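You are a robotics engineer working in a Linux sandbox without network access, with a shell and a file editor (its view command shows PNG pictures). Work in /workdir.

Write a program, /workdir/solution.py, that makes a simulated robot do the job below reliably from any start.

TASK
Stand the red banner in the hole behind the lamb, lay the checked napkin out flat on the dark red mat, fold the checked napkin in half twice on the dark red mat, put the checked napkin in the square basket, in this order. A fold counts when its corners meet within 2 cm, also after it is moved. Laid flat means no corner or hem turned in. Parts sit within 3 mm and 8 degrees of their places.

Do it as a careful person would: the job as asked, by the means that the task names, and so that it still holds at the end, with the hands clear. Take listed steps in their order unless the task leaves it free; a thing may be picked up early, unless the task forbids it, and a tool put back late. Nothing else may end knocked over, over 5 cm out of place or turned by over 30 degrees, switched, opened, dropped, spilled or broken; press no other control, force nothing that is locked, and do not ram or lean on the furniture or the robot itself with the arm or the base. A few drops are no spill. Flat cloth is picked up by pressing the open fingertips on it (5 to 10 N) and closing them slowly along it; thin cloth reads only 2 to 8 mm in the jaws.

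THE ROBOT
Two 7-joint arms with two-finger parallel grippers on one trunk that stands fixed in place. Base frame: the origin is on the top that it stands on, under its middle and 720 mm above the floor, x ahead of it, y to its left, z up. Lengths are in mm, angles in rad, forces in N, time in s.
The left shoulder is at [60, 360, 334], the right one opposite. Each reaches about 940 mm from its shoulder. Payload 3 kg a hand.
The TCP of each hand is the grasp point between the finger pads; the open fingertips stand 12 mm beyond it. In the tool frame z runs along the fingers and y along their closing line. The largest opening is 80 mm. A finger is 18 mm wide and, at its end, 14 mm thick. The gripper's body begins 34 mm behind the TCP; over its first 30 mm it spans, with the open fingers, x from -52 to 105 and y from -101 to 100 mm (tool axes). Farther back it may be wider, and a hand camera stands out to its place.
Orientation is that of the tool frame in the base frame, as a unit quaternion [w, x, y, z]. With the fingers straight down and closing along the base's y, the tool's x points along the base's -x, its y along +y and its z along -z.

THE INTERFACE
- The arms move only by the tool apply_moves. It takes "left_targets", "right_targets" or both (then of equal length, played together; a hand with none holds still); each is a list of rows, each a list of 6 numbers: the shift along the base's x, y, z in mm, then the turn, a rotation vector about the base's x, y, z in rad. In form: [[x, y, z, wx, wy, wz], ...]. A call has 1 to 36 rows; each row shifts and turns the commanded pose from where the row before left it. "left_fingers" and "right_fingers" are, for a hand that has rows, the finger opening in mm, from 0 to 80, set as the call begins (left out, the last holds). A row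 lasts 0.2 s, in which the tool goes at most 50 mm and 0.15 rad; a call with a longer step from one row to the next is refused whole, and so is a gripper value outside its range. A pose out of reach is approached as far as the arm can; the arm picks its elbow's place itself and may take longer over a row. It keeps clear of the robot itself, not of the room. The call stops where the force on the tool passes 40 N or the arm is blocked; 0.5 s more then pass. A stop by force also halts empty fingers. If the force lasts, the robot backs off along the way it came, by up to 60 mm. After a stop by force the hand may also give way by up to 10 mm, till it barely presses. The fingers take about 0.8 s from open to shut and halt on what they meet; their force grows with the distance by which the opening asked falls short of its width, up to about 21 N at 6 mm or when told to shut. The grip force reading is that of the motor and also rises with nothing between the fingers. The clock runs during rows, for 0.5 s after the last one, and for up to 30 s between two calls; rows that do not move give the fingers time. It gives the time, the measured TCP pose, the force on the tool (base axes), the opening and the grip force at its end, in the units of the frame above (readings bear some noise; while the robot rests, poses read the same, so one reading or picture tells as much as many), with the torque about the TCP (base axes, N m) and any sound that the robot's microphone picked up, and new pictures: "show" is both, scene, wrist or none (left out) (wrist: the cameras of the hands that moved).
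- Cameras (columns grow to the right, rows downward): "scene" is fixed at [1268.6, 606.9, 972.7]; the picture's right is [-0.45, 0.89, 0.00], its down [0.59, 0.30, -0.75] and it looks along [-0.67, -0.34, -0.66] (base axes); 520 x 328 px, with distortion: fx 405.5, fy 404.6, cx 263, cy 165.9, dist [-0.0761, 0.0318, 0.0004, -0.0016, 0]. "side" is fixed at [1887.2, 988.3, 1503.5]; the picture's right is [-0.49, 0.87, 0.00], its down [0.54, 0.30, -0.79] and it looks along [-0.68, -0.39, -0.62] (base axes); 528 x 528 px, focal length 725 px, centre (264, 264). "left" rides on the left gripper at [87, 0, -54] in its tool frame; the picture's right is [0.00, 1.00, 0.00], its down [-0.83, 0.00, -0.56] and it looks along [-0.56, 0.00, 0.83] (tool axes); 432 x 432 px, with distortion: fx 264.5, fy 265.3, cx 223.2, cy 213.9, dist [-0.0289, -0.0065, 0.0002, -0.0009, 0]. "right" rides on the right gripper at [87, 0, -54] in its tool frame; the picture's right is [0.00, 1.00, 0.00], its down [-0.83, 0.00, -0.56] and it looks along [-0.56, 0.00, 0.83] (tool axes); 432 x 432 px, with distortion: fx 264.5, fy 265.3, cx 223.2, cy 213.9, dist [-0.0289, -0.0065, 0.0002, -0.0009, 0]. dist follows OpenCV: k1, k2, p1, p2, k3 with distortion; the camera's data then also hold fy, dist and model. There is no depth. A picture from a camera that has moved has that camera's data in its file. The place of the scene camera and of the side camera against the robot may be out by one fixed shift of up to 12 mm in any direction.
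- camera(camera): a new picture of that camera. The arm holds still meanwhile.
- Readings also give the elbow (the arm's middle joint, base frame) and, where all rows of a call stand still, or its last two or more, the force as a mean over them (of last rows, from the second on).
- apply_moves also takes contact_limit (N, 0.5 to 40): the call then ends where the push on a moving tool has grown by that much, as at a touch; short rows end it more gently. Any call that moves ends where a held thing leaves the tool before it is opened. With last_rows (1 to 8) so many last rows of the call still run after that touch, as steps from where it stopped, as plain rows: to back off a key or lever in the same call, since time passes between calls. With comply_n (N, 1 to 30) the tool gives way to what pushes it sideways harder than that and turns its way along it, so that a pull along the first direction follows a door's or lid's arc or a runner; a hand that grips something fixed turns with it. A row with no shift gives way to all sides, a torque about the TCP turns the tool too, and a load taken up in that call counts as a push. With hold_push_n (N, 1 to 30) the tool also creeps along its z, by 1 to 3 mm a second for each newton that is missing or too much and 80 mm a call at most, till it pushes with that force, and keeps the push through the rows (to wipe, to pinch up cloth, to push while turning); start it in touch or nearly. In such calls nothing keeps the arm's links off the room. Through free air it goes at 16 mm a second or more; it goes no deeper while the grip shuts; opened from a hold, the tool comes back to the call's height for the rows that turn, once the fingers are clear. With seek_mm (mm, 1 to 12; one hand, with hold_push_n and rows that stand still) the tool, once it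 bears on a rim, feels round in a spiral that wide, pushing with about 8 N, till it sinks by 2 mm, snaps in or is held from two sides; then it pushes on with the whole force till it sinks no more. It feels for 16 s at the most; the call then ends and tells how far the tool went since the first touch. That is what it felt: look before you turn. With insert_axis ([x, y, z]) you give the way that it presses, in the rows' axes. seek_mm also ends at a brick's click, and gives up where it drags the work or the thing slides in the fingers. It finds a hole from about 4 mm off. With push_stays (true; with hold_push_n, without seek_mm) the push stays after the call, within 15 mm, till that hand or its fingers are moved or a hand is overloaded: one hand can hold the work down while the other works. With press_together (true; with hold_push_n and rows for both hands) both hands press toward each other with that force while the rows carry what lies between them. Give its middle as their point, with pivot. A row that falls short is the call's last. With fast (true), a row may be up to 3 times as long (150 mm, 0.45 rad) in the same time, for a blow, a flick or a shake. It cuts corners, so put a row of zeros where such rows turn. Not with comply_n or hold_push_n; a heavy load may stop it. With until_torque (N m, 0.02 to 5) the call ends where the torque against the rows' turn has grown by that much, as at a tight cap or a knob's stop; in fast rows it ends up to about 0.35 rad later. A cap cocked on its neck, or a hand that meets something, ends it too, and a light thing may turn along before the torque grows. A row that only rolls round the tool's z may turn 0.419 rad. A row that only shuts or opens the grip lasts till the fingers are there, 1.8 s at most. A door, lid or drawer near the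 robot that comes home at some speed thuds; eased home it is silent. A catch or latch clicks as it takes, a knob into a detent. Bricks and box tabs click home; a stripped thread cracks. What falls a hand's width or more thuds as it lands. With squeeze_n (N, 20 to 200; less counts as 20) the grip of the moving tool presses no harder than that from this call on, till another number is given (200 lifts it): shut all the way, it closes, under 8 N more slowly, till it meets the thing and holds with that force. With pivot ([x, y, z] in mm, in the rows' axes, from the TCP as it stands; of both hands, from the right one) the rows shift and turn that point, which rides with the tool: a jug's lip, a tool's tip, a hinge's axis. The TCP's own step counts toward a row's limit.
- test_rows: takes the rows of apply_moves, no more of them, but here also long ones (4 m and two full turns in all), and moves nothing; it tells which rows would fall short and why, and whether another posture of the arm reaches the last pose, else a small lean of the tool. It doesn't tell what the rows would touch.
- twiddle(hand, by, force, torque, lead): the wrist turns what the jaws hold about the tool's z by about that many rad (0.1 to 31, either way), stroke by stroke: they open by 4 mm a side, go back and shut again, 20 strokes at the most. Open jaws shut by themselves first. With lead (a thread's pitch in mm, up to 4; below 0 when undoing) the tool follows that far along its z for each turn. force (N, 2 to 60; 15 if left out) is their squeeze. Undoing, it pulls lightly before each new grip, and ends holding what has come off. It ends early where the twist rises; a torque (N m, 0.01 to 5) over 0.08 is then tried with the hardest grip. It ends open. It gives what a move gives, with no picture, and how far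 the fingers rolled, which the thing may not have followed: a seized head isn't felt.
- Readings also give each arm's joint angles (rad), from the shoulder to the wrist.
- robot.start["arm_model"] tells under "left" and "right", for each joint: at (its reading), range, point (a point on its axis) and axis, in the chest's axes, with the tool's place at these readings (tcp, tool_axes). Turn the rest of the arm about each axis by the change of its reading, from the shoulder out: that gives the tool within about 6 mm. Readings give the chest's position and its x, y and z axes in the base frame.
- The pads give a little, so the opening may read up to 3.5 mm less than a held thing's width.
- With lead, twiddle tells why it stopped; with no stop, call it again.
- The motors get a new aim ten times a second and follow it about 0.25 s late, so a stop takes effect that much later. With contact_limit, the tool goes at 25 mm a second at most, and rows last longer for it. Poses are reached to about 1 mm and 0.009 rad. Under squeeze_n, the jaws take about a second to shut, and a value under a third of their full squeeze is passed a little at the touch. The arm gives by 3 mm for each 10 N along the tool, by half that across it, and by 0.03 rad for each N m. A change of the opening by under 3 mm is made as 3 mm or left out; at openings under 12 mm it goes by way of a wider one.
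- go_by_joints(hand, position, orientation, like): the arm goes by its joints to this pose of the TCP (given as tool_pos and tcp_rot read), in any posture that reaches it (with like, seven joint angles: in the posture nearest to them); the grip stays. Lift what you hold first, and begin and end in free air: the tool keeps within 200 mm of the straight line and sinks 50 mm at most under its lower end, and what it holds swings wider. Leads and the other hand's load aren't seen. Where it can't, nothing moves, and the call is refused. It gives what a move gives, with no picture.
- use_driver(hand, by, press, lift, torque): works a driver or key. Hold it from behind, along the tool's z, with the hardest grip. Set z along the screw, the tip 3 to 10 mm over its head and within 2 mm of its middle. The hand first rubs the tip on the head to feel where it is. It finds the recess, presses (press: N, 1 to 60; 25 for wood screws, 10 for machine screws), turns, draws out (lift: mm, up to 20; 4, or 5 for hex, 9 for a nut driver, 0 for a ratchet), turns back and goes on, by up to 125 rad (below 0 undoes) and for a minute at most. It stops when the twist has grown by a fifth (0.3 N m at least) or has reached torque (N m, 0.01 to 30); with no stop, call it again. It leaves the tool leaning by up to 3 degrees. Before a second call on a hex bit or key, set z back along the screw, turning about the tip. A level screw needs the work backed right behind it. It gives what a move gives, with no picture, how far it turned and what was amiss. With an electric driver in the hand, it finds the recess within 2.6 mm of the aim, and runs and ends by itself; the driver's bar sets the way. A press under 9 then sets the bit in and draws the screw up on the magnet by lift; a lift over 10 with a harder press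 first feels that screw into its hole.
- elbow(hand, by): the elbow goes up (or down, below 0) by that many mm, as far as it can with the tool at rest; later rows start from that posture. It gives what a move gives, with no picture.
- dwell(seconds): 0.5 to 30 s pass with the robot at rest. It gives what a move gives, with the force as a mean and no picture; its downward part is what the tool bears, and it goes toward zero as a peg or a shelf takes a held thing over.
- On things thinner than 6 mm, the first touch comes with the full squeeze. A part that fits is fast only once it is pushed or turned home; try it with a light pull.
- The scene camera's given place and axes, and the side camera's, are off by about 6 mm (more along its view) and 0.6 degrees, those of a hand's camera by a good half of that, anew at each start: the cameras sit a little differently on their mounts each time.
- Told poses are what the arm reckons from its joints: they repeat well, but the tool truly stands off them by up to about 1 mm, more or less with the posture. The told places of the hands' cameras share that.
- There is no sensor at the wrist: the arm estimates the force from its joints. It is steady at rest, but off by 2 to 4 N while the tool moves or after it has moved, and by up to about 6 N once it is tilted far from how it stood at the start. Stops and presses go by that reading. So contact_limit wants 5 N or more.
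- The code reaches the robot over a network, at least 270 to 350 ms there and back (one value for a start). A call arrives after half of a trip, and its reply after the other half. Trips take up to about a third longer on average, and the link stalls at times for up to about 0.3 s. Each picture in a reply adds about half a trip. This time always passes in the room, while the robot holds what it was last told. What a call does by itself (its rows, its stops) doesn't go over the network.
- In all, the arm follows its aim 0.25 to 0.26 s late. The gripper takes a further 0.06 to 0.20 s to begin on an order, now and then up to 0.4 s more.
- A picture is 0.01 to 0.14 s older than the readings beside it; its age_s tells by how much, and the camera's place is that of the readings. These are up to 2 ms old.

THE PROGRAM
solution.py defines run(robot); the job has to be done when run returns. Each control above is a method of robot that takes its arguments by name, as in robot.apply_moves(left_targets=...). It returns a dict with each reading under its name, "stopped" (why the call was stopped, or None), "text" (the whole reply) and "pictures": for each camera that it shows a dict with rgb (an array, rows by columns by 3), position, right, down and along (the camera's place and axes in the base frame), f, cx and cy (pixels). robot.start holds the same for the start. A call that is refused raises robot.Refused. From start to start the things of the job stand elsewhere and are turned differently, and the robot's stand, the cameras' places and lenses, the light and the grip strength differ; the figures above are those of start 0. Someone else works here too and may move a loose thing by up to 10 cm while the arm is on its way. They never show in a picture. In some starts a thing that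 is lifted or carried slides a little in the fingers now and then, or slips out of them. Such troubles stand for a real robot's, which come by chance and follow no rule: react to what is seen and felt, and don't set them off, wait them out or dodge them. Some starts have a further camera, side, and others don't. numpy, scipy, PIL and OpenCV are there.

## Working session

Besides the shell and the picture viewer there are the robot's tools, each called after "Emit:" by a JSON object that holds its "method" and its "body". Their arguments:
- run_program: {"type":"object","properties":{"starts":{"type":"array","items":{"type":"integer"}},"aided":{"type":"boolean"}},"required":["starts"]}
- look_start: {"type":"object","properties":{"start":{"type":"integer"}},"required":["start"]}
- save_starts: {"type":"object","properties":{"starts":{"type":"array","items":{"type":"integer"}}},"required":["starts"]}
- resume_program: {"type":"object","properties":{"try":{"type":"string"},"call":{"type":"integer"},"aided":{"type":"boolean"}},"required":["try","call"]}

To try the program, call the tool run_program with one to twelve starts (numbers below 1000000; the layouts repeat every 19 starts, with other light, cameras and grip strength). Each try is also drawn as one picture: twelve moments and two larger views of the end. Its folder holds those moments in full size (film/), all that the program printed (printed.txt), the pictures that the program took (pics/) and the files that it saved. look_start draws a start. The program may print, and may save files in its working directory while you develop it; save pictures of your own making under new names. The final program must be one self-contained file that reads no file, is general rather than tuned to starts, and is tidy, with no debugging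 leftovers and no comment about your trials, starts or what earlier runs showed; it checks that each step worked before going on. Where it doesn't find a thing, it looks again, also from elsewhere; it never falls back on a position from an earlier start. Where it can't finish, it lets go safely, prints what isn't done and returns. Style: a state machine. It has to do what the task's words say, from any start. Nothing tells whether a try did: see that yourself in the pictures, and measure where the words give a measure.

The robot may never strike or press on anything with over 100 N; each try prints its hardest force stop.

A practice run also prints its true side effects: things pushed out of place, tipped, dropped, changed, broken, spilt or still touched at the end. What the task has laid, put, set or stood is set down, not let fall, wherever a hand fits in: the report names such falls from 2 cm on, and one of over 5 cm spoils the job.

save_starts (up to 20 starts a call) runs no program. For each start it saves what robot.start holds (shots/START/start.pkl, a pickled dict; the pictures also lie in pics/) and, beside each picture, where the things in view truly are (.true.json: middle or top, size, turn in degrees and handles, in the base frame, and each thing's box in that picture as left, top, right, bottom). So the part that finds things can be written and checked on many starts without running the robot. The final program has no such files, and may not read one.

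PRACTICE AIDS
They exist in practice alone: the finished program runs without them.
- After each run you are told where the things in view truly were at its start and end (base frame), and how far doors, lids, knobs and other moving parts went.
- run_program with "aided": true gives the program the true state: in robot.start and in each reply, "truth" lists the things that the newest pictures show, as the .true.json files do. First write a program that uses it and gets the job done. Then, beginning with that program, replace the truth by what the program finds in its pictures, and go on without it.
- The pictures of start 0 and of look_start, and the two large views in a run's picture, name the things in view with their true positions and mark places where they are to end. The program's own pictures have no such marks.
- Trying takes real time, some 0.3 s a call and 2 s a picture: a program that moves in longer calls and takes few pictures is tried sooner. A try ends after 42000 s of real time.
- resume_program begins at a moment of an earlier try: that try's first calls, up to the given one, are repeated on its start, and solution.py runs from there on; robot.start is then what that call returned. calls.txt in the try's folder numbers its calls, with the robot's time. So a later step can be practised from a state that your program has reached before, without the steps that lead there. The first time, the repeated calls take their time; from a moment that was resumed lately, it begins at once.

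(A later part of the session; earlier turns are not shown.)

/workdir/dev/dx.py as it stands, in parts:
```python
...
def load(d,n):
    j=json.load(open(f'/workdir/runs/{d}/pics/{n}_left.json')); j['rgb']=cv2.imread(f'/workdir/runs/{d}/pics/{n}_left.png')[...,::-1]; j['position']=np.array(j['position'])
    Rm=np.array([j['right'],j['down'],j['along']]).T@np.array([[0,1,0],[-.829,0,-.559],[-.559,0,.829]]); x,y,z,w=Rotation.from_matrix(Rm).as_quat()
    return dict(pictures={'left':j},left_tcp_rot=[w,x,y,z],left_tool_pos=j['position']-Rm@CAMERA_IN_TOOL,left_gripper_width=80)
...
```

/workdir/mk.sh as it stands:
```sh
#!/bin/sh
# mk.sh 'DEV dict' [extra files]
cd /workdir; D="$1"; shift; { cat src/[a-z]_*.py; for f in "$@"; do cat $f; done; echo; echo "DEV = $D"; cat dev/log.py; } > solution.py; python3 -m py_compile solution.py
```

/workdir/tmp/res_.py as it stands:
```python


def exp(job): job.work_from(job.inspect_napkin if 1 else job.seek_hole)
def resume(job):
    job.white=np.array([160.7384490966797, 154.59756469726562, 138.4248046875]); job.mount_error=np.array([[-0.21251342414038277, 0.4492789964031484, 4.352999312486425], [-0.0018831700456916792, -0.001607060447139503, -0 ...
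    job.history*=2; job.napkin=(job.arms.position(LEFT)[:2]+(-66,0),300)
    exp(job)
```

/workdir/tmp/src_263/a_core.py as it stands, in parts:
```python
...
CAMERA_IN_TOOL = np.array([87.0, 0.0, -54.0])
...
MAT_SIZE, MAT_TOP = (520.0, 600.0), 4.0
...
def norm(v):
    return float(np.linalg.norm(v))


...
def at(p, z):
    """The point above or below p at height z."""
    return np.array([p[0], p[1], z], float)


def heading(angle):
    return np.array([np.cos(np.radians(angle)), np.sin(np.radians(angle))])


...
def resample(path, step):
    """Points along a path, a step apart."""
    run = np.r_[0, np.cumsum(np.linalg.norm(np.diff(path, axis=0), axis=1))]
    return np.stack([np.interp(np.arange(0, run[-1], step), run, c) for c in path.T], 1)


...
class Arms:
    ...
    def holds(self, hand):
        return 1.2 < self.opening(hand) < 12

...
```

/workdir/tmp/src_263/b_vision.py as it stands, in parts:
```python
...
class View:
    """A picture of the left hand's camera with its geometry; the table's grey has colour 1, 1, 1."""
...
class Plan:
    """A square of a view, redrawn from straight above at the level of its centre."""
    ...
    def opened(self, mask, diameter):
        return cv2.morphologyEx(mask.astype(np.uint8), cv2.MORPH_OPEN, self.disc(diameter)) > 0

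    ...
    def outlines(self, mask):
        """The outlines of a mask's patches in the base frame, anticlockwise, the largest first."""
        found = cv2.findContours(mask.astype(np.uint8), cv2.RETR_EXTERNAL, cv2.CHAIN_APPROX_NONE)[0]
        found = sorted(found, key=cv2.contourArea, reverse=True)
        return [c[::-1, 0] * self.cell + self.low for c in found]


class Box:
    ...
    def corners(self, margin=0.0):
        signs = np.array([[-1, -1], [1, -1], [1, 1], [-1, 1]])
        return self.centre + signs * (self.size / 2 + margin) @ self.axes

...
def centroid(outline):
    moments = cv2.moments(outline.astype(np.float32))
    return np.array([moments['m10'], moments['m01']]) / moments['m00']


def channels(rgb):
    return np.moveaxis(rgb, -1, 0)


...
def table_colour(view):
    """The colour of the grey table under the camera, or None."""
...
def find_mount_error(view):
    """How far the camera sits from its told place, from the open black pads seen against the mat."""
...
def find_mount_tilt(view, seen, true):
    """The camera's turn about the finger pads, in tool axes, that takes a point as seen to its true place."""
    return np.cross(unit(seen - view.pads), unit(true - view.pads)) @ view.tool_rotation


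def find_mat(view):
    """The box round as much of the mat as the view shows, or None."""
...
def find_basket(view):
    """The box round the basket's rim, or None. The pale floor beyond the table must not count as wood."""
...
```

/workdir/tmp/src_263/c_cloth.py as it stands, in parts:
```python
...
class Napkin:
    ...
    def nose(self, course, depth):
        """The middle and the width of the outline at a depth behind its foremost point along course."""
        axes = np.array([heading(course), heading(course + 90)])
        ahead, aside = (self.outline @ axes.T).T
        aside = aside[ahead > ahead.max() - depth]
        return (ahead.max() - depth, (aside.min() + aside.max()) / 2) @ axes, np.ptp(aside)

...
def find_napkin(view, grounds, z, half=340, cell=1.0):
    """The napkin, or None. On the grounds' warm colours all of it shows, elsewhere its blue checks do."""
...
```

```bash
cd /workdir && cat dev/log.py && cat dev/res.py && cat dev/ds.py
```

```text
# ======== development only
import pickle, traceback, time
_F = open('log.txt', 'w')
def LOG(*a): print(*a, file=_F, flush=True)
TR = {}; KEEP = []; STATE = ['']; NCALL = [0]
def width(points): return max(norm(a - b) for a in points for b in points)
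def _rel(C):
    a = 45 if C[0, 1] < 250 else 90; M = np.array([at(heading(a), 0), at(heading(a + 90), 0), UP])
    return ''.join('(%d,%d,%d)' % tuple(np.round(M @ (C[i] - C[0]))) for i in (3, 2, 1))
def _nap():
    t = TR.get('checked napkin')
    if not t: return ''
    C = np.array(t['own_corners']); d = lambda i, j: norm(C[i] - C[j])
    if max(d(*k) for k in combinations(range(4),2))<90: return 'nap Q%d c1=%s top%d rel3,2,1 %s' % (max(d(*k) for k in combinations(range(4),2)), '%d,%d,%d' % tuple(C[1]), t['top_z'], _rel(C))
    if max(d(0,3),d(1,2))<90: return 'nap H c0=%s c1=%s top%d 3-0 %s 2-1 %s' % ('%d,%d,%d' % tuple(C[0]), '%d,%d,%d' % tuple(C[1]), t['top_z'], '(%d,%d,%d)' % tuple(C[3]-C[0]), '(%d,%d,%d)' % tuple(C[2]-C[1]))
    return 'nap %s top%d open%.2f d01,23,03,12,02,13=%s' % (' '.join('%d,%d,%d' % tuple(p) for p in C), t['top_z'], t['lies_open'], [round(d(*k)) for k in ((0,1),(2,3),(0,3),(1,2),(0,2),(1,3))])
def _short():
    t = TR.get('checked napkin')
    if not t: return ''
    C = np.array(t['own_corners']); D = sorted(round(norm(C[i] - C[j])) for i, j in combinations(range(4), 2))
    return '%.2f%s' % (t['lies_open'], '/%d' % D[-1] if D[-1] < 80 else '/%d,%d' % (D[0], D[1]) if D[1] < 60 else '')
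_send = Arms.send
def send(self, rows, fingers=None, **o):
    if DEV.get('pics') and STATE[0] in DEV['pics']: o['show'] = 'both'
    before = self.reply
    try: _send(self, rows, fingers, **o)
    finally:
        Q = self.reply; NCALL[0] += 1
        LOG('  #%d t%.0f' % (NCALL[0], Q['t']), ' | '.join('%s %s F%s w%.1f j%.1f' % (h[0], Q[h + '_tool_pos'], [round(f) for f in Q[h + '_wrist_force']], Q[h + '_gripper_width'], Q[h + '_joint angles'][2]) for h in rows), Q['stopped'] or '', *[l for l in Q['text'].split('\n') if 'sound' in l or 'short' in l])
        if Q is not before and Q.get('pictures'):
            for t in Q.get('truth') or []:
                if 'centre' in t and t['name'] in ('checked napkin', 'easter banner', 'plaster lamb', 'square basket', 'banner block', 'dark red mat'):
                    if 'own_corners' in t and DEV.get('roll'): t = dict(t, own_corners=np.roll(t['own_corners'], DEV['roll'], 0).tolist())
                    old = TR.get(t['name']); TR[t['name']] = t
                    if t['name'] == 'checked napkin':
                        if not old or old['own_corners'] != t['own_corners']: LOG('     ', _nap())
                    elif not old or norm(np.subtract(old['centre'], t['centre'])) > 1.5: LOG('     ', t['name'], t['centre'], t['yaw'], t['tilt'], t['foot_top_z'])
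            q = dict(Q); q['pictures'] = {k: v for k, v in Q['pictures'].items() if k == LEFT}; KEEP.append((NCALL[0], STATE[0], q))
Arms.send = send
_untw = Arms.untwist
def untw(self, h):
    b = self.reply[h + '_joint angles']; _untw(self, h)
    if b is not self.reply[h + '_joint angles']: NCALL[0] += 1; LOG('  #%d untwist' % NCALL[0], h, b, self.reply[h + '_joint angles']); TRACE.append('U' + h[0])
Arms.untwist = untw
class Stop(BaseException): pass
TRACE = []
def _wrap(name):
    f = getattr(Job, name)
    def g(self):
        if name in DEV.get('stop', ()) and self.history.count(name) >= DEV['stop'][name]: raise Stop
        STATE[0] = name; LOG('==', name, 'after call', NCALL[0])
        pickle.dump({k: v for k, v in vars(self).items() if k in ('white', 'mount_error', 'hole', 'ball', 'steps_done')} | {'mat': self.mat and self.mat.corners()}, open('state.pkl', 'wb'))
        try: return f(self)
        finally:
            if name in ('inspect_napkin', 'check_corners', 'check_basket') and isinstance(self.napkin, Napkin):
                n = self.napkin; LOG('   seen share %.3f' % n.share, 'box', n.box.size.round(), 'sides', [(round(s.length), round(s.bend), round(s.first.angle), round(s.first.blunt)) for s in n.sides()], 'corners', [s.first.point.round().tolist() for s in n.sides()])
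                TRACE.append('[%s]' % (_short() + (_rel(np.array(TR['checked napkin']['own_corners'])) if TR and self.history[-2:][0] in ('fold_again', 'return_basket') else '') + (' g%d' % self.gap if name == 'check_corners' else '')))
            elif name not in ('survey','take_banner','check_banner','seek_banner','inspect_basket','take_open_edge'): TRACE.append(name[:4])
    g.__name__ = name; setattr(Job, name, g)
for _n in [n for n in vars(Job) if n.split('_')[0] in ('survey', 'seek', 'take', 'plant', 'inspect', 'fetch', 'spread', 'fold', 'tow', 'raise', 'shake', 'open', 'smooth', 'tidy', 'pat', 'nip', 'bring', 'draw', 'return') or n in ('check_banner', 'check_basket', 'check_corners', 'lay_in_basket')]: _wrap(_n)
CYCLE = [0]
def PAR(name, default):
    if '=' in name: LOG('   ', name); TRACE.append(name)
    V = DEV.get('V', [{}]); return V[CYCLE[0] % len(V)].get(name, DEV.get(name, default))
LAY = {0: {'plaster lamb': [226.0, 230.0], 'dark red mat': [447.0, -151.0], 'banner block': [432.0, 241.0]}, 1: {'plaster lamb': [292.0, 217.0], 'dark red mat': [414.0, -150.0], 'banner block': [433.0, 227.0]}, 2: {'plaster lamb': [277.0, 204.0], 'dark red mat': [414.0, -145.0], 'banner block': [406.0, 241.0]}, 3: {'plaster lamb': [225.0, 224.0], 'banner block': [433.0, 244.0], 'dark red mat': [419.0, -157.0]}, 4: {'plaster lamb': [275.0, 246.0], 'dark red mat': [438.0, -153.0], 'banner block': [438.0, 236.0]}, 5: {'plaster lamb': [269.0, 225.0], 'banner block': [438.0, 254.0], 'dark red mat': [398.0, -149.0]}, 6: {'plaster lamb': [268.0, 437.0], 'dark red mat': [394.0, 46.0]}, 7: {'plaster lamb': [273.0, 198.0], 'dark red mat': [402.0, -154.0], 'banner block': [405.0, 243.0]}, 8: {'plaster lamb': [288.0, 199.0], 'dark red mat': [413.0, -155.0], 'banner block': [449.0, 230.0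]}, 9: {'plaster lamb': [278.0, 445.0], 'dark red mat': [394.0, 48.0]}, 10: {'plaster lamb': [241.0, 214.0], 'banner block': [451.0, 239.0], 'dark red mat': [405.0, -152.0]}, 11: {'plaster lamb': [214.0, 226.0], 'dark red mat': [414.0, -150.0], 'banner block': [357.0, 249.0]}, 12: {'plaster lamb': [257.0, 237.0], 'banner block': [457.0, 228.0], 'dark red mat': [417.0, -155.0]}, 13: {'plaster lamb': [285.0, 226.0], 'banner block': [435.0, 232.0], 'dark red mat': [447.0, -157.0]}, 14: {'plaster lamb': [251.0, 217.0], 'banner block': [411.0, 229.0], 'dark red mat': [420.0, -154.0]}, 15: {'plaster lamb': [286.0, 211.0], 'banner block': [467.0, 235.0], 'dark red mat': [432.0, -155.0]}, 16: {'plaster lamb': [229.0, 228.0], 'banner block': [343.0, 251.0], 'dark red mat': [404.0, -149.0]}, 17: {'plaster lamb': [267.0, 217.0], 'dark red mat': [424.0, -152.0], 'banner block': [383.0, 232.0]}, 18: {'plaster lamb': [271.0, 226.0], 'dark red mat': [406.0, -148.0], 'banner block': [404.0, 245.0]}}
def run(robot):
    if 'R' in DEV:
        T = {t['name']: t['centre'][:2] for t in robot.start['truth'] if 'centre' in t}
        lay = min(LAY, key=lambda s: np.mean([norm(np.subtract(T[n], p)) for n, p in LAY[s].items() if n in T]))
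        DEV.update(DEV['R'][(lay - DEV['first']) % 19 % len(DEV['R'])]); TRACE.append(str(DEV['R'][(lay - DEV['first']) % 19 % len(DEV['R'])]).replace("'", '').replace(' ', ''))
        LOG('PARS', TRACE[-1])
    job = Job(robot); t0 = time.time()
    try:
        if 'resume' in DEV: DEV['resume'](job)
        else: job.run()
    except Stop: pass
    except Exception: print(traceback.format_exc()[-900:])
    print(*TRACE, 't=%.0f' % job.arms.reply['t'], 'real %.0f' % (time.time() - t0))
    pickle.dump((job.white, job.mount_error, job.mat and job.mat.corners(), KEEP), open('keep.pkl', 'wb'))
# res.py RUN START steps_done 'DEV extras' [files]: builds a solution that resumes with exp(job) (default: run from inspect_napkin)
import sys,pickle,subprocess,numpy as np
run,start,done=map(int,sys.argv[1:4]); w,e,mat,_=pickle.load(open('/workdir/runs/%03d_start%d/keep.pkl'%(run,start),'rb'))
e=e if e.ndim>1 else np.array([e,np.zeros(3)])
open('/workdir/tmp/res_.py','w').write(f'''

def exp(job): job.work_from(job.inspect_napkin if {done} else job.seek_hole)
def resume(job):
    job.white=np.array({w.tolist()}); job.mount_error=np.array({e.tolist()}); job.mat=Box(np.array({mat.tolist()})); job.steps_done={done}; job.hole=np.array({pickle.load(open('/workdir/runs/%03d_start%d/state.pkl'%(run,start),'rb'))['hole'].tolist()})
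    job.history*=2; job.napkin=(job.arms.position(LEFT)[:2]+(-66,0),300)
    exp(job)
''')
subprocess.run(['/workdir/mk.sh',"{'resume':resume,%s}"%sys.argv[4],'tmp/res_.py']+sys.argv[5:])
# collects (top view, close view, truth) of every check_corners
from k import *
out=[]
for d in sorted(glob.glob('/workdir/runs/*_start*/keep.pkl')):
    n=int(d.split('/')[-2][:3]); s=int(d.split('start')[1].split('/')[0])
    if n<int(sys.argv[1]): continue
    try: k=K(n,s)
    except Exception as e: continue
    ks=[(c,q) for c,st,q in k.keep if st=='check_corners' and 'left' in q['pictures']]
    for (c0,q0),(c1,q1) in zip(ks,ks[1:]):
        if c1-c0<=2 and q1['pictures']['left']['position'][2]<170 and q0['pictures']['left']['position'][2]>250:
            t=thing(q1,'checked napkin'); b=thing(q1,'square basket') or thing(q0,'square basket')
            if not t: continue
            C=np.array(t['own_corners']); B=None
            if b and norm(np.array(b['centre'][:2])-t['centre'][:2])<60: B=Box(np.array(b['centre'][:2])+220/np.sqrt(2)*heading(b['yaw']+np.arange(45,360,90)).T)
            out.append(dict(id=(n,s,c1),q0=q0,q1=q1,white=k.white,err=k.err,mat=k.mat.corners(),basket=B and B.corners(),C=C))
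pickle.dump(out,open('/workdir/tmp/cs.pkl','wb')); print(len(out),sum(o['basket'] is not None for o in out))
```

```bash
cd /workdir && python3 - <<'E'
import cv2,numpy as np
def im(d,n,crop=None):
    a=cv2.imread(f'runs/{d}/pics/{n}_left.png')
    if crop: a=cv2.resize(a[60:276,115:331],(432,432),interpolation=cv2.INTER_CUBIC)
    cv2.putText(a,d[-3:]+' '+n,(3,14),0,0.5,(0,255,255),1); return a
r1=np.hstack([im('263_start528','181'),im('263_start528','182',1),im('263_start528','192',1),im('263_start528','207')])
r2=np.hstack([im('263_start530','198'),im('263_start530','199',1),im('263_start530','200',1),im('263_start530','214')])
cv2.imwrite('tmp/m.png',np.vstack([r1,r2]))
import json
for d,ns in (('263_start528',(181,182,183,191,192,193,194,195,206,207)),('263_start530',(198,199,200,201,202,212,214))):
    for n in ns: print(d,n,np.round(json.load(open(f'runs/{d}/pics/{n}_left.json'))['position']))
E
```

```text
263_start528 181 [606.  29. 290.]
263_start528 182 [492.   4. 149.]
263_start528 183 [492.   4. 149.]
263_start528 191 [587.  16. 290.]
263_start528 192 [486.  14. 150.]
263_start528 193 [496.  74. 519.]
263_start528 194 [588.  18. 290.]
263_start528 195 [496.  74. 520.]
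263_start528 206 [320. 409. 519.]
263_start528 207 [361. 410. 289.]
263_start530 198 [613.  19. 289.]
263_start530 199 [500.  23. 149.]
263_start530 200 [493.  71. 519.]
263_start530 201 [600.  29. 289.]
263_start530 202 [493.  72. 519.]
263_start530 212 [320. 411. 518.]
263_start530 214 [362. 410. 289.]
```

View /workdir/tmp/m.png

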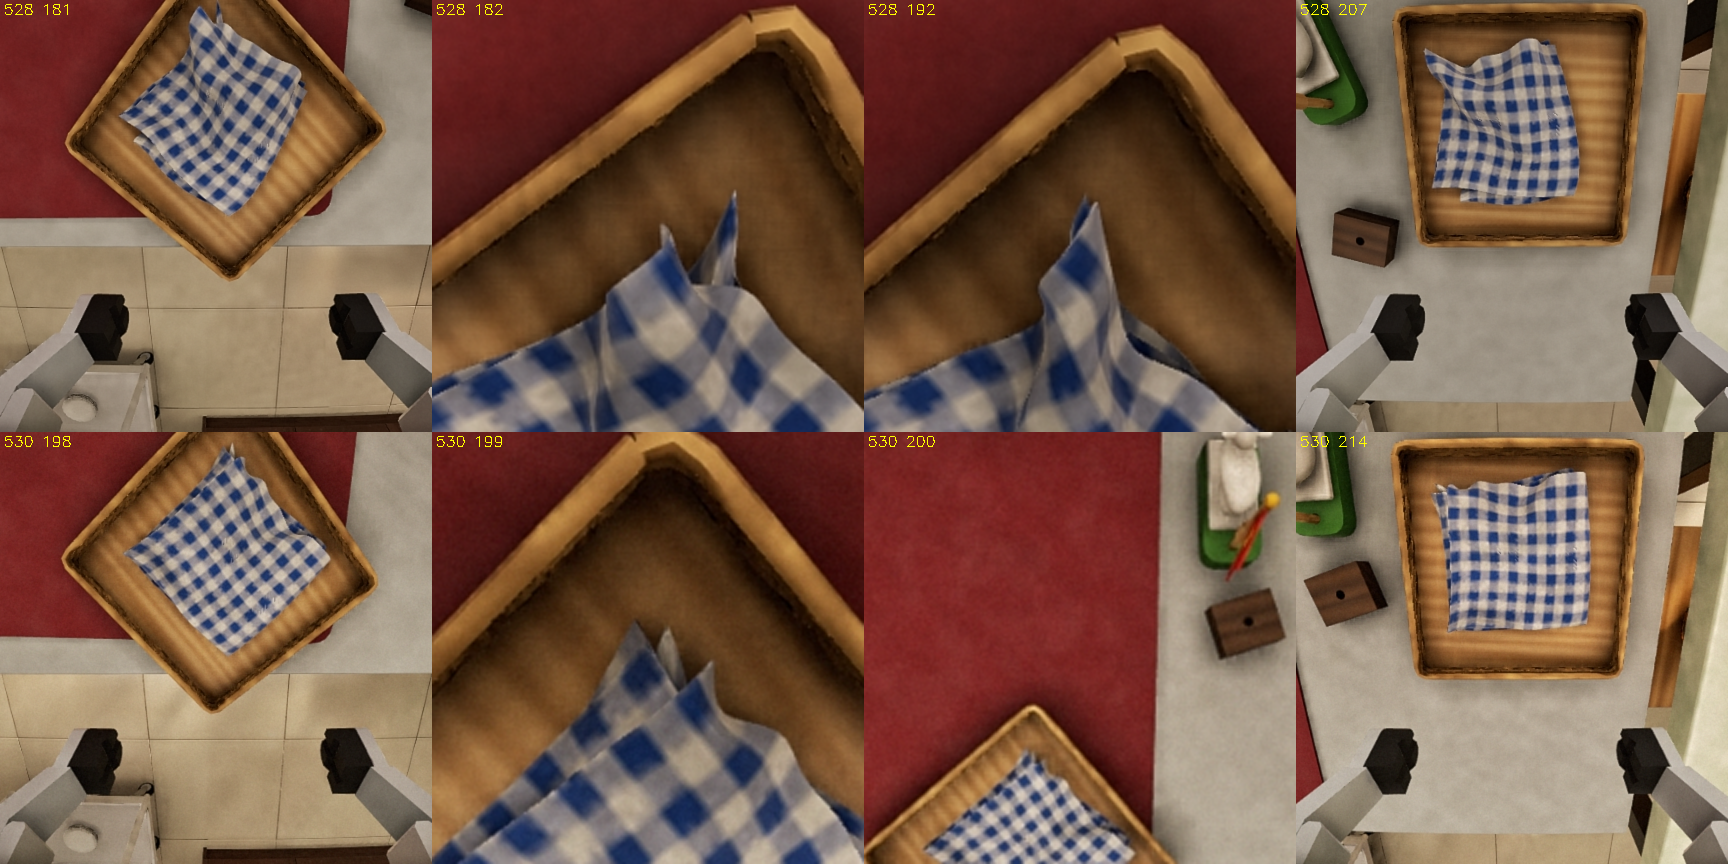

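```bash
cd /workdir/dev && cat k.py && cat dv.py && cat dw.py && cat dt.py; ls -la ../tmp/cs.pkl
```

```text
import pickle,glob,sys
import os
if os.path.exists("/workdir/tmp/m.png") and "keep" not in os.environ: os.remove("/workdir/tmp/m.png")
for f in sorted(glob.glob('/workdir/src/[a-z]_*.py')): exec(open(f).read())
np.set_printoptions(precision=1,suppress=True,linewidth=200)
class K:
    def __init__(s,run,start):
        s.white,s.err,mat,s.keep=pickle.load(open('/workdir/runs/%03d_start%d/keep.pkl'%(run,start),'rb')); s.err=s.err if s.err.ndim>1 else np.array([s.err,np.zeros(3)]); s.mat=None if mat is None else Box(mat)
    def reps(s,state): return [q for n,st,q in s.keep if st==state and 'left' in q['pictures']]
    def views(s,state): return [View(q,s.white,s.err) for q in s.reps(state)]
    def call(s,c): return [View(q,s.white,s.err) for n,st,q in s.keep if n==c][0]
def starts(run): return sorted(int(f.split('start')[1].split('/')[0]) for f in glob.glob('/workdir/runs/%03d_*/keep.pkl'%run))
def thing(q,name):
    for t in q.get('truth',[]):
        if t['name']==name and 'centre' in t: return t
def hcat(ims):
    H=max(i.shape[0] for i in ims); return np.hstack([cv2.copyMakeBorder(i,0,H-i.shape[0],0,4,0) for i in ims])
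def vcat(ims):
    W=max(i.shape[1] for i in ims); return np.vstack([cv2.copyMakeBorder(i,0,4,0,W-i.shape[1],0) for i in ims])
def u8(rgb,t=None):
    im=np.ascontiguousarray(np.clip(rgb*160,0,255).astype(np.uint8)[...,::-1])
    if t is not None: cv2.putText(im,str(t),(3,14),0,0.5,(0,255,255),1)
    return im
def sheet(ims,cols,k=1,out='/workdir/tmp/m.png'):
    im=vcat([hcat(ims[i:i+cols]) for i in range(0,len(ims),cols)]); cv2.imwrite(out,cv2.resize(im,None,fx=k,fy=k,interpolation=cv2.INTER_AREA if k<1 else cv2.INTER_CUBIC))
from k import *
D=pickle.load(open('/workdir/tmp/cs.pkl','rb')); R=[]
for o in D:
    v0,v1=(View(o[q],o['white'],o['err']) for q in ('q0','q1')); mat=Box(o['mat']); B=None if o['basket'] is None else Box(o['basket'])
    top=find_napkin(v0,[mat,B],5.3)
    if not top or not top.is_packet(): continue
    course=top.box.facing(45)+135; g=9 if B else 4
    cl=find_napkin(v1,[mat,B],g+2.6,120,0.5)
    if not cl: continue
    C=o['C']; Q=max(norm(a-b) for a in C for b in C); M=np.array([at(heading(course),0),at(heading(course+90),0),UP])
    R.append(dict(o,top=top,cl=cl,course=course,Q=Q,S=np.ptp(C@M.T,axis=0),gap=cl.corner_gap(course),raised=cl.tip_height(top,course)-cl.level,B=B,v1=v1,v0=v0,g=g))
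if __name__=='__main__':
    for nm,sel in (('mat',lambda r:not r['B']),('basket',lambda r:r['B'])):
        X=[r for r in R if sel(r)]; Q=np.array([r['Q'] for r in X]); G=np.array([max(r['gap'],r['raised']) for r in X])
        print(nm,len(X),'Q>20',(Q>20).sum(),'err mean %.1f sd %.1f'%((Q-G).mean(),(Q-G).std()))
        for lo,hi in ((-9,9),(9,11),(11,13),(13,15),(15,17),(17,99)):
            m=(G>lo)&(G<=hi); print('  G',lo,hi,'n',m.sum(),'Q>18',(Q[m]>18).sum(),'Q>20',(Q[m]>20).sum())
        for r in X:
            if r['Q']>18 and max(r['gap'],r['raised'])<15: print('   ',r['id'],'Q%.0f'%r['Q'],r['S'].round(),'g%.0f r%.0f'%(r['gap'],r['raised']))
from dv import *
def tips(r,th,dep=22):
    o=r['cl'].outline; a=o@heading(r['course']); o=o[a>a.max()-dep]
    return [o[np.argmax(o@heading(r['course']+t))] for t in (-th,th)]
def auc(x,y): return np.mean(x[y][:,None]>x[~y][None])
if __name__=='__main__':
  for nm,X in (('basket',[r for r in R if r['B'] and r['Q']<45]),('all',[r for r in R if r['Q']<45])):
    Q=np.array([r['Q'] for r in X]); F={}
    for d in (4,7,10,14,18): F['w%d'%d]=np.array([r['cl'].nose(r['course'],d)[1] for r in X])
    for th in (20,25,30,35): F['t%d'%th]=np.array([norm(np.subtract(*tips(r,th))) for r in X])
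    ra=F['ra']=np.clip([r['raised'] for r in X],0,40)
    F['cur']=np.maximum(F['w10']-11,ra)
    for th in (25,30,35):
        F['mx%d'%th]=np.maximum(F['cur'],F['t%d'%th])
        F['hy%d'%th]=np.hypot(np.maximum(F['w10']-11,F['t%d'%th]),ra)
        F['hyb%d'%th]=np.hypot(np.maximum(F['w10']-11,F['t%d'%th]-2),ra+2)
    F['hy']=np.hypot(F['w10']-11,ra)
    print(nm,len(X))
    for k,x in F.items():
        bad=np.sort(x[Q>19]); print('  %s auc %.3f corr %.2f'%(k,auc(x,Q>19),np.corrcoef(x,Q)[0,1]),'lowest bad',bad[:6].round(),'good over third %.2f'%np.mean(x[Q<=19]>=bad[2]))
from dw import *
for a,b in zip(R,R[1:]):
    if a['id'][:2]==b['id'][:2] and b['id'][2]-a['id'][2]<14:
        L=open('/workdir/runs/%03d_start%d/log.txt'%a['id'][:2]).read().split('\n')
        act=[l.split()[1][:3] for l in L if l.startswith('==') and a['id'][2]<=int(l.split()[-1])<b['id'][2] and 'check' not in l]
        if act==['nip']: print(a['id'][:2],'B' if a['B'] else 'm','Q%.0f'%a['Q'],'%d,%d,%d'%tuple(a['S']),'g%.0f'%a['gap'],*act,'Q%.0f'%b['Q'],'%d,%d,%d'%tuple(b['S']))
-rw-r--r-- 1 agent agent 326259528 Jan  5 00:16 ../tmp/cs.pkl
```

```bash
cd /workdir && sed -n 1,135p src/b_vision.py
```

```text
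# ---------------------------------------------------------------- pictures

class View:
    """A picture of the left hand's camera with its geometry; the table's grey has colour 1, 1, 1."""

    def __init__(self, reply, white, mount_error):
        picture = reply['pictures'][LEFT]
        w, x, y, z = reply['left_tcp_rot']
        self.tool_rotation = Rotation.from_quat([x, y, z, w]).as_matrix()
        self.tool_position = np.array(reply['left_tool_pos'], float)
        self.pads = self.tool_position + self.tool_rotation @ PADS_IN_TOOL
        shift, tilt = mount_error @ self.tool_rotation.T
        tilt = Rotation.from_rotvec(tilt)
        self.origin = self.pads + tilt.apply(picture['position'] + shift - self.pads)
        self.axes = tilt.apply([picture['right'], picture['down'], picture['along']])
        self.focal = picture['f']
        self.lens = np.array([[self.focal, 0, picture['cx']],
                              [0, picture.get('fy') or self.focal, picture['cy']], [0, 0, 1.0]])
        dist = picture.get('dist')
        self.dist = np.zeros(5) if dist is None else np.array(dist, float)
        self.rgb = cv2.GaussianBlur((np.asarray(picture['rgb']) / white).astype(np.float32), (0, 0), 0.6)
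        self.clear = self._past_fingers(reply['left_gripper_width'])

    def _past_fingers(self, opening):
        """The pixels that the hand itself does not hide."""
        clear = np.ones(self.rgb.shape[:2], np.uint8)
        half = opening / 2 - 4
        tips = np.array([[11.0, -half, 13.0], [11.0, half, 13.0]]) @ self.tool_rotation.T
        (left, row), (right, _) = self.pixel(self.tool_position + tips).astype(int)
        clear[row:, :left] = clear[row:, right:] = clear[row + 115:] = 0
        return clear

    def pixel(self, points):
        local = (np.asarray(points, float) - self.origin) @ self.axes.T
        depth = np.maximum(local[..., 2], 1e-3)
        x, y = np.clip(local[..., 0] / depth, -3, 3), np.clip(local[..., 1] / depth, -3, 3)
        k1, k2, p1, p2, k3 = self.dist
        r2 = np.minimum(x * x + y * y, 2.0)
        gain = 1 + r2 * (k1 + r2 * (k2 + r2 * k3))
        bent = np.stack([x * gain + 2 * p1 * x * y + p2 * (r2 + 2 * x * x),
                         y * gain + 2 * p2 * x * y + p1 * (r2 + 2 * y * y)], -1)
        return bent * np.diag(self.lens)[:2] + self.lens[:2, 2]

    def ray(self, pixels):
        pixels = np.asarray(pixels, float)
        flat = cv2.undistortPoints(pixels.reshape(-1, 1, 2), self.lens, self.dist).reshape(-1, 2)
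        rays = np.c_[flat, np.ones(len(flat))] @ self.axes
        return (rays / np.linalg.norm(rays, axis=1, keepdims=True)).reshape(pixels.shape[:-1] + (3,))

    def on_level(self, pixels, z):
        rays = self.ray(pixels)
        return self.origin + rays * (z - self.origin[2]) / np.minimum(rays[..., 2:], -1e-3)

    def scale(self, point):
        """Pixels per mm at a point."""
        return self.focal / max((point - self.origin) @ self.axes[2], 1.0)

    def sample(self, grid):
        """The colours at a grid of points, and which of the points are in clear view."""
        u, v = np.moveaxis(self.pixel(grid).astype(np.float32), -1, 0)
        return (cv2.remap(self.rgb, u, v, cv2.INTER_LINEAR),
                cv2.remap(self.clear, u, v, cv2.INTER_NEAREST) > 0)


class Plan:
    """A square of a view, redrawn from straight above at the level of its centre."""

    def __init__(self, view, centre, half, cell=1.0):
        self.low, self.cell = np.asarray(centre[:2], float) - half, cell
        ticks = np.arange(0, 2 * half, cell)
        x, y = np.meshgrid(ticks + self.low[0], ticks + self.low[1])
        self.rgb, self.seen = view.sample(np.dstack([x, y, np.full_like(x, centre[2])]))

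    def disc(self, diameter):
        size = int(diameter / self.cell) | 1
        return cv2.getStructuringElement(cv2.MORPH_ELLIPSE, (size, size))

    def closed(self, mask, diameter):
        return cv2.morphologyEx(mask.astype(np.uint8), cv2.MORPH_CLOSE, self.disc(diameter)) > 0

    def opened(self, mask, diameter):
        return cv2.morphologyEx(mask.astype(np.uint8), cv2.MORPH_OPEN, self.disc(diameter)) > 0

    def within(self, polygon):
        mask = np.zeros(self.seen.shape, np.uint8)
        return cv2.fillPoly(mask, [np.round((polygon - self.low) / self.cell).astype(np.int32)], 1) > 0

    def outlines(self, mask):
        """The outlines of a mask's patches in the base frame, anticlockwise, the largest first."""
        found = cv2.findContours(mask.astype(np.uint8), cv2.RETR_EXTERNAL, cv2.CHAIN_APPROX_NONE)[0]
        found = sorted(found, key=cv2.contourArea, reverse=True)
        return [c[::-1, 0] * self.cell + self.low for c in found]


class Box:
    """The smallest rectangle round an outline; size[0] runs along yaw, which lies near the base's x."""

    def __init__(self, outline):
        self.yaw = nearest_turn(cv2.minAreaRect(outline.astype(np.float32))[2], 0, 90)
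        self.axes = np.array([heading(self.yaw), heading(self.yaw + 90)])
        local = outline @ self.axes.T
        self.size = local.max(0) - local.min(0)
        self.centre = (local.max(0) + local.min(0)) / 2 @ self.axes

    def facing(self, about):
        """The outward bearing of the side that faces most nearly that way."""
        return nearest_turn(self.yaw, about, 90)

    def corners(self, margin=0.0):
        signs = np.array([[-1, -1], [1, -1], [1, 1], [-1, 1]])
        return self.centre + signs * (self.size / 2 + margin) @ self.axes

    def nearest(self, point, margin):
        half = self.size / 2 + margin
        return self.centre + np.clip((point - self.centre) @ self.axes.T, -half, half) @ self.axes

    def holds(self, points, margin=0.0):
        return bool((np.abs((points - self.centre) @ self.axes.T) <= self.size / 2 + margin).all())


def area(outline):
    return cv2.contourArea(outline.astype(np.float32))


def centroid(outline):
    moments = cv2.moments(outline.astype(np.float32))
    return np.array([moments['m10'], moments['m01']]) / moments['m00']


def channels(rgb):
    return np.moveaxis(rgb, -1, 0)
```

```bash
cd /workdir/dev && cat > du.py <<'E'
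from dv import *
def fine(r,op=1.5,thr=0.8,cell=0.5):
    v=r['v1']; z=r['g']+2.6; place=r['cl'].nose(r['course'],10)[0]
    plan=Plan(v,at(place,z),50,cell); rr,_,b=channels(plan.rgb)
    m=plan.opened((b>thr*rr)&plan.seen,op); o=plan.outlines(m)[0]
    s=ndimage.gaussian_filter1d(o,1.5,axis=0,mode='wrap'); return plan,resample(np.r_[s,s[:1]],0.5)
def tipsof(o,course,span=4,ang=105,dep=25):
    k=int(span*2); ahead,behind=(np.roll(o,s,0)-o for s in (-k,k))
    angle=np.degrees(np.arctan2(*behind.T[::-1])-np.arctan2(*ahead.T[::-1]))%360
    a=o@heading(course)
    sel=(angle==ndimage.minimum_filter1d(angle,2*k+1,mode='wrap'))&(angle<ang)&(a>a.max()-dep)
    sel[np.argmax(a)]=True
    return o[sel]
def spread(P): return max(norm(a-b) for a in P for b in P)
def auc(x,y): return np.mean(x[y][:,None]>x[~y][None])
for r in R: r['plan'],r['o']=fine(r)
if __name__=='__main__':
  for nm,X in (('basket',[r for r in R if r['B'] and r['Q']<45]),('mat',[r for r in R if not r['B'] and r['Q']<45])):
    Q=np.array([r['Q'] for r in X]); F={}
    ra=np.clip([r['raised'] for r in X],0,40); g=np.array([r['gap'] for r in X])
    F['cur']=np.hypot(g,ra)
    for ang in (95,110,125):
      for dep in (18,25):
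        t=np.array([spread(tipsof(r['o'],r['course'],4,ang,dep)) for r in X])
        F['t%d_%d'%(ang,dep)]=t; F['hy%d_%d'%(ang,dep)]=np.hypot(t,ra); F['mx%d_%d'%(ang,dep)]=np.hypot(np.maximum(t,g),ra); F['mm%d_%d'%(ang,dep)]=np.maximum(t,F['cur'])
    print(nm,len(X),(Q>19).sum())
    for k,x in F.items():
        bad=np.sort(x[Q>19]); print('  %s auc %.3f corr %.2f'%(k,auc(x,Q>19),np.corrcoef(x,Q)[0,1]),'lowest bad',bad[:6].round(),'good over third %.2f'%np.mean(x[Q<=19]>=bad[2]), 'good>15 %.2f'%np.mean(x[Q<=19]>=15))
E
time python3 du.py
```

```text
basket 141 33
  cur auc 0.927 corr 0.58 lowest bad [13. 16. 16. 17. 17. 18.] good over third 0.16 good>15 0.21
  t95_18 auc 0.537 corr 0.42 lowest bad [0. 0. 0. 0. 0. 0.] good over third 1.00 good>15 0.04
  hy95_18 auc 0.844 corr 0.58 lowest bad [0. 0. 0. 0. 7. 9.] good over third 0.84 good>15 0.06
  mx95_18 auc 0.925 corr 0.55 lowest bad [13. 16. 16. 17. 17. 18.] good over third 0.17 good>15 0.22
  mm95_18 auc 0.926 corr 0.55 lowest bad [13. 16. 16. 17. 17. 18.] good over third 0.16 good>15 0.22
  t95_25 auc 0.537 corr 0.42 lowest bad [0. 0. 0. 0. 0. 0.] good over third 1.00 good>15 0.04
  hy95_25 auc 0.844 corr 0.58 lowest bad [0. 0. 0. 0. 7. 9.] good over third 0.84 good>15 0.06
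  mx95_25 auc 0.925 corr 0.55 lowest bad [13. 16. 16. 17. 17. 18.] good over third 0.17 good>15 0.22
  mm95_25 auc 0.926 corr 0.55 lowest bad [13. 16. 16. 17. 17. 18.] good over third 0.16 good>15 0.22
  t110_18 auc 0.676 corr 0.49 lowest bad [0. 0. 0. 0. 0. 0.] good over third 1.00 good>15 0.06
  hy110_18 auc 0.902 corr 0.62 lowest bad [ 0.  0.  7. 14. 14. 14.] good over third 0.60 good>15 0.09
  mx110_18 auc 0.925 corr 0.55 lowest bad [13. 16. 16. 17. 17. 18.] good over third 0.17 good>15 0.23
  mm110_18 auc 0.925 corr 0.55 lowest bad [13. 16. 16. 17. 17. 18.] good over third 0.16 good>15 0.23
  t110_25 auc 0.676 corr 0.49 lowest bad [0. 0. 0. 0. 0. 0.] good over third 1.00 good>15 0.06
  hy110_25 auc 0.902 corr 0.62 lowest bad [ 0.  0.  7. 14. 14. 14.] good over third 0.60 good>15 0.09
  mx110_25 auc 0.925 corr 0.55 lowest bad [13. 16. 16. 17. 17. 18.] good over third 0.17 good>15 0.23
  mm110_25 auc 0.925 corr 0.55 lowest bad [13. 16. 16. 17. 17. 18.] good over third 0.16 good>15 0.23
  t125_18 auc 0.749 corr 0.53 lowest bad [0. 0. 0. 0. 0. 1.] good over third 1.00 good>15 0.10
  hy125_18 auc 0.917 corr 0.66 lowest bad [ 1.  7. 12. 14. 14. 16.] good over third 0.39 good>15 0.15
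  mx125_18 auc 0.925 corr 0.56 lowest bad [13. 16. 17. 17. 18. 18.] good over third 0.19 good>15 0.26
  mm125_18 auc 0.921 corr 0.55 lowest bad [13. 16. 16. 17. 17. 18.] good over third 0.18 good>15 0.25
  t125_25 auc 0.749 corr 0.53 lowest bad [0. 0. 0. 0. 0. 1.] good over third 1.00 good>15 0.10
  hy125_25 auc 0.917 corr 0.66 lowest bad [ 1.  7. 12. 14. 14. 16.] good over third 0.39 good>15 0.15
  mx125_25 auc 0.925 corr 0.56 lowest bad [13. 16. 17. 17. 18. 18.] good over third 0.19 good>15 0.26
  mm125_25 auc 0.921 corr 0.55 lowest bad [13. 16. 16. 17. 17. 18.] good over third 0.18 good>15 0.25
mat 146 20
  cur auc 0.811 corr 0.37 lowest bad [ 5.  7.  8. 12. 16. 16.] good over third 0.73 good>15 0.13
  t95_18 auc 0.287 corr 0.05 lowest bad [0. 0. 0. 0. 0. 0.] good over third 1.00 good>15 0.02
  hy95_18 auc 0.583 corr 0.12 lowest bad [0. 0. 0. 0. 1. 2.] good over third 0.80 good>15 0.02
  mx95_18 auc 0.808 corr 0.33 lowest bad [ 5.  7.  8. 12. 16. 16.] good over third 0.75 good>15 0.13
  mm95_18 auc 0.809 corr 0.33 lowest bad [ 5.  7.  8. 12. 16. 16.] good over third 0.75 good>15 0.13
  t95_25 auc 0.284 corr 0.06 lowest bad [0. 0. 0. 0. 0. 0.] good over third 1.00 good>15 0.02
  hy95_25 auc 0.576 corr 0.13 lowest bad [0. 0. 0. 0. 1. 2.] good over third 0.81 good>15 0.02
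  mx95_25 auc 0.808 corr 0.33 lowest bad [ 5.  7.  8. 12. 16. 16.] good over third 0.75 good>15 0.13
  mm95_25 auc 0.809 corr 0.33 lowest bad [ 5.  7.  8. 12. 16. 16.] good over third 0.75 good>15 0.13
  t110_18 auc 0.556 corr 0.24 lowest bad [0. 0. 0. 0. 0. 0.] good over third 1.00 good>15 0.03
  hy110_18 auc 0.690 corr 0.27 lowest bad [0. 0. 1. 2. 2. 4.] good over third 0.75 good>15 0.04
  mx110_18 auc 0.807 corr 0.32 lowest bad [ 5.  7.  8. 12. 16. 16.] good over third 0.76 good>15 0.14
  mm110_18 auc 0.808 corr 0.32 lowest bad [ 5.  7.  8. 12. 16. 16.] good over third 0.75 good>15 0.13
  t110_25 auc 0.599 corr 0.26 lowest bad [0. 0. 0. 0. 0. 0.] good over third 1.00 good>15 0.04
  hy110_25 auc 0.731 corr 0.29 lowest bad [0. 1. 2. 2. 4. 7.] good over third 0.74 good>15 0.05
  mx110_25 auc 0.807 corr 0.32 lowest bad [ 5.  7.  8. 12. 16. 16.] good over third 0.76 good>15 0.14
  mm110_25 auc 0.808 corr 0.32 lowest bad [ 5.  7.  8. 12. 16. 16.] good over third 0.75 good>15 0.13
  t125_18 auc 0.556 corr 0.24 lowest bad [0. 0. 0. 0. 0. 0.] good over third 1.00 good>15 0.04
  hy125_18 auc 0.679 corr 0.27 lowest bad [0. 0. 1. 2. 3. 4.] good over third 0.86 good>15 0.05
  mx125_18 auc 0.804 corr 0.32 lowest bad [ 5.  7.  8. 12. 16. 16.] good over third 0.77 good>15 0.15
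  mm125_18 auc 0.805 corr 0.32 lowest bad [ 5.  7.  8. 12. 16. 16.] good over third 0.76 good>15 0.14
  t125_25 auc 0.598 corr 0.25 lowest bad [0. 0. 0. 0. 0. 1.] good over third 1.00 good>15 0.05
  hy125_25 auc 0.720 corr 0.28 lowest bad [0. 1. 2. 3. 4. 8.] good over third 0.79 good>15 0.06
  mx125_25 auc 0.804 corr 0.32 lowest bad [ 5.  7.  8. 12. 16. 16.] good over third 0.77 good>15 0.15
  mm125_25 auc 0.805 corr 0.32 lowest bad [ 5.  7.  8. 12. 16. 16.] good over third 0.76 good>15 0.14
real	0m33.469s
user	0m24.779s
sys	0m8.445s
```

```bash
cd /workdir/dev && cat > dr.py <<'E'
from dv import *
from itertools import groupby
for key,g in groupby(R,key=lambda r:r['id'][:2]):
    g=list(g)
    if not any(r['B'] for r in g): continue
    L=open('/workdir/runs/%03d_start%d/log.txt'%key).read().split('\n')
    i=max(0,[bool(r['B']) for r in g].index(True)-1); g=g[i:]; s=''
    for a,b in zip([None]+g,g):
        if a: s+=' '+'+'.join(l.split()[1][:3] for l in L if l.startswith('==') and a['id'][2]<=int(l.split()[-1])<b['id'][2] and l.split()[1][:3] in ('nip','pat','lay','bow'))+' '
        s+='Q%d'%b['Q']+('(%d,%d,%d)'%tuple(b['S']) if b['Q']>15 else '')+('[%d,%d]'%(b['gap'],max(b['raised'],0)) if b['B'] else '')
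    print('%d/%d'%key,s)
E
python3 dr.py
```

```text
181/386 Q16(3,5,16) lay Q25(17,20,9)[51,0]
181/387 Q15(6,11,14) lay Q179(45,173,8)[47,0]
181/389 Q20(6,18,9) lay Q24(3,24,8)[54,0]
182/390 Q18(2,9,18) lay Q20(11,6,17)[7,14]
182/391 Q8 lay Q10[6,0]
182/392 Q16(3,9,13) lay Q9[11,10]
182/394 Q11 lay Q16(9,14,5)[7,1]
182/395 Q9 lay Q12[9,4]
182/396 Q11 lay Q13[14,2]
182/397 Q10 lay Q12[4,2]
182/398 Q8 lay Q12[33,4]
182/399 Q8 lay Q13[11,9]
208/400 Q17(8,13,8) lay Q17(9,8,12)[9,9]
208/401 Q6 lay Q11[5,6]
208/402 Q6 lay Q8[6,2]
208/403 Q6 lay Q8[9,2]
208/404 Q11 lay Q15(2,14,10)[13,1]
208/405 Q15 lay Q31(4,23,21)[22,16] nip Q9[4,1]
208/406 Q14 lay Q18(10,8,14)[5,12]
208/407 Q11 lay Q12[4,14]
208/408 Q9 lay Q9[5,4]
208/409 Q5 lay Q12[11,2]
208/410 Q10 lay Q14[13,4]
208/411 Q18(7,11,12) lay Q19(2,14,12)[16,1] nip Q17(8,2,15)[3,7]
218/412 Q10 lay Q16(3,15,8)[8,5]
218/413 Q12 lay Q12[8,6]
218/414 Q43(20,12,36) lay Q31(5,30,11)[30,9] nip Q16(5,16,6)[15,11]
218/415 Q16(8,11,8) lay Q18(5,14,9)[7,0]
218/416 Q13 lay Q15(4,14,2)[15,0] nip Q14[4,4]
218/417 Q10 lay Q6[6,2]
218/418 Q8 lay Q12[3,0]
218/419 Q5 lay Q10[2,7]
218/420 Q9 lay Q11[9,7]
218/421 Q15(11,2,13) lay Q12[4,3]
218/424 Q15(7,10,9) lay Q15(7,10,11)[13,1]
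218/427 Q10 lay Q13[12,0]
222/428 Q9 lay Q14[15,1]
222/429 Q15(3,10,14) lay Q12[7,6]
222/430 Q7 lay Q11[10,0]
222/431 Q17(13,9,12) lay Q18(16,11,4)[5,0]
222/432 Q13 lay Q30(8,12,27)[15,25]
222/433 Q10 lay Q9[32,1]
222/434 Q10 lay Q8[6,1]
222/435 Q23(6,8,23) lay Q23(9,6,22)[8,17]
222/436 Q11 lay Q14[10,5]
222/437 Q16(4,8,15) lay Q17(5,10,13)[9,8]
222/443 Q10 lay Q11[9,2]
222/446 Q8 lay Q11[5,9]
223/428 Q13 lay Q13[3,7]
223/429 Q12 lay Q10[8,3]
223/430 Q10 lay Q5[4,0]
223/431 Q22(4,5,22) lay Q24(6,14,20)[15,15] nip Q25(7,13,22)[15,17]
223/432 Q20(8,7,17) lay Q22(15,8,16)[7,16]
223/433 Q7 lay Q10[9,0]
223/434 Q15(1,10,12) lay Q13[5,4]
223/435 Q15(3,8,15) lay Q36(5,34,19)[35,20] nip Q15(3,12,9)[12,11]
223/436 Q13 lay Q11[5,6]
223/437 Q13 lay Q9[37,11]
223/443 Q9 lay Q8[7,6]
223/446 Q12 lay Q11[8,5]
233/447 Q12 lay Q13[4,2]
233/448 Q10 lay Q15(4,10,14)[8,6]
233/449 Q14 lay Q13[6,5]
233/450 Q14 lay Q17(5,12,11)[4,2]
233/451 Q14 lay Q17(13,9,8)[2,2]
233/453 Q14 lay Q11[8,5]
233/457 Q12 lay Q13[9,8]
233/458 Q24(5,22,7) lay Q13[12,11]
233/461 Q11 lay Q16(6,12,10)[12,5]
233/462 Q8 lay Q13[9,3]
233/465 Q7 lay Q11[6,8]
240/452 Q16(14,16,8)[3,0]
242/466 Q7 lay Q12[3,9]
242/467 Q11 lay Q28(9,15,23)[13,13]
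242/468 Q10 lay Q23(7,21,11)[23,0] nip Q12[35,0]
242/469 Q21(9,18,5) lay Q15(7,14,4)[12,3]
242/470 Q8 lay Q14[8,1]
242/471 Q17(10,15,8) lay Q23(14,13,17)[7,16]
242/472 Q8 lay Q9[5,1]
242/473 Q6 lay Q6[7,1]
242/474 Q11 lay Q12[9,0]
242/475 Q13 lay Q19(5,16,11)[42,2]
242/481 Q13 lay Q17(5,16,5)[18,0]
242/484 Q17(9,13,8) lay Q14[14,1]
243/467 Q28(9,15,23)[13,14]  Q26(10,11,24)[4,21]  Q19(10,12,14)[17,6]  Q23(11,14,21)[10,15]
244/467 Q28(9,15,23)[6,14]  Q17(8,13,11)[18,3]  Q19(15,15,6)[22,3]
245/476 Q6 lay Q17(6,17,2)[16,0]  Q16(10,15,1)[17,0]  Q22(13,18,4)[21,1]  Q22(13,18,2)[23,0]
245/477 Q24(6,23,2) lay Q13[8,0]  Q18(6,16,1)[19,0]  Q10[2,1]  Q9[10,0]
245/478 Q6 lay Q14[10,3]  Q13[15,0]  Q13[11,0]  Q16(3,16,3)[18,0]
245/479 Q13 lay Q14[13,3]  Q25(4,25,3)[25,0]  Q14[2,12]  Q15(13,11,1)[6,0]
245/480 Q13 lay Q17(10,4,13)[7,0]  Q11[7,0]
245/482 Q10 lay Q13[2,9]  Q17(10,14,3)[15,0]  Q14[5,3]  Q23(15,17,4)[13,0]
245/483 Q9 lay Q10[7,2]  Q20(3,20,2)[22,0]  Q14[13,13]  Q25(7,23,8)[27,6]
245/485 Q10 lay Q21(5,2,21)[4,15]  Q11[11,2]  Q13[8,7]  Q16(13,14,2)[13,0]
245/487 Q13 lay Q15(3,15,3)[34,1]  Q20(2,19,1)[19,0]  Q10[6,3]  Q13[11,0]
245/500 Q10 lay Q17(3,16,4)[10,0]  Q20(1,20,3)[19,0]  Q8[4,9]  Q15(8,13,4)[9,0]
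245/503 Q11 lay Q17(1,16,9)[17,0]  Q22(5,21,2)[23,0]  Q14[12,3]  Q18(9,16,1)[11,0]
247/471 Q23(14,13,17)[7,17] pat Q19(12,15,5)[26,0]
```

```bash
cd /workdir/dev && cat ../runs/263_start528/pics/182_left.json && echo && cat > ua.py <<'E'
# rebuilds views from the pictures of an unaided try
from k import *
import json
CAM=np.array([[0,1,0],[-np.cos(np.radians(34)),0,-np.sin(np.radians(34))],[-np.sin(np.radians(34)),0,np.cos(np.radians(34))]])
def reply(f):
    p=json.load(open(f)); p={k:(np.array(v,float) if k in('position','right','down','along') else v) for k,v in p.items()}
    p['rgb']=cv2.imread(f[:-4]+'png')[...,::-1]
    R=np.array([p['right'],p['down'],p['along']]).T@CAM; x,y,z,w=Rotation.from_matrix(R).as_quat()
    return {'pictures':{'left':p},'left_tcp_rot':[w,x,y,z],'left_tool_pos':p['position']-R@CAMERA_IN_TOOL,'left_gripper_width':80,'n':f[-13:-10]}
def load(d):
    Q=[reply(f) for f in sorted(glob.glob(f'/workdir/runs/{d}/pics/???_left.json'))[1:]]
    P=lambda q:q['pictures']['left']; err=np.zeros((2,3))
    white=table_colour(View(Q[0],np.ones(3),err)); V=lambda q:View(q,white,err)
    i=[i for i,q in enumerate(Q) if abs(P(q)['position'][2]-220)<4][0]
    e=None
    while e is None: e=find_mount_error(V(Q[i])); i+=1
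    err[0]+=e; mat=find_mat(V(Q[i]))
    i=[i for i,q in enumerate(Q) if P(q)['right'][1]<-0.99][0]
    a,b=(find_napkin(V(q),[mat],5.3) for q in Q[i-1:i+1])
    s,r=(at(centroid(n.outline),MAT_TOP) for n in (a,b)); err[1]=find_mount_tilt(a.view,s,(s+r)/2)
    out=[]; B=None
    for q0,q1 in zip(Q,Q[1:]):
        if P(q0)['position'][2]>500 and int(q0['n'])>100: B=find_basket(V(q0)) or B
        if int(q0['n'])>100 and 250<P(q0)['position'][2]<400 and P(q1)['position'][2]<170:
            top=find_napkin(V(q0),[mat,B],5.3)
            if top and B and B.holds(top.box.centre): out.append(dict(id=(int(d[:3]),int(d[9:]),int(q1['n'])),q0=q0,q1=q1,white=white,err=err,mat=mat.corners(),basket=B.corners()))
    return out
if __name__=='__main__':
    U=[]
    for d in sorted(glob.glob('/workdir/runs/253_*')+glob.glob('/workdir/runs/263_*')):
        try: U+=load(d.split('/')[-1])
        except Exception as e: print(d,repr(e))
    pickle.dump(U,open('/workdir/tmp/ua.pkl','wb')); print(len(U))
E
python3 ua.py
```

```text
{"position": [491.8, 3.9, 148.9], "right": [-0.2147, 0.9767, -0.0007], "down": [0.9468, 0.2082, 0.2455], "along": [0.2399, 0.0521, -0.9694], "f": 264.5, "cx": 223.2, "cy": 213.9, "fy": 265.3, "dist": [-0.0289, -0.0065, 0.0002, -0.0009, 0], "model": "radial", "age_s": 0.017}
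34
```

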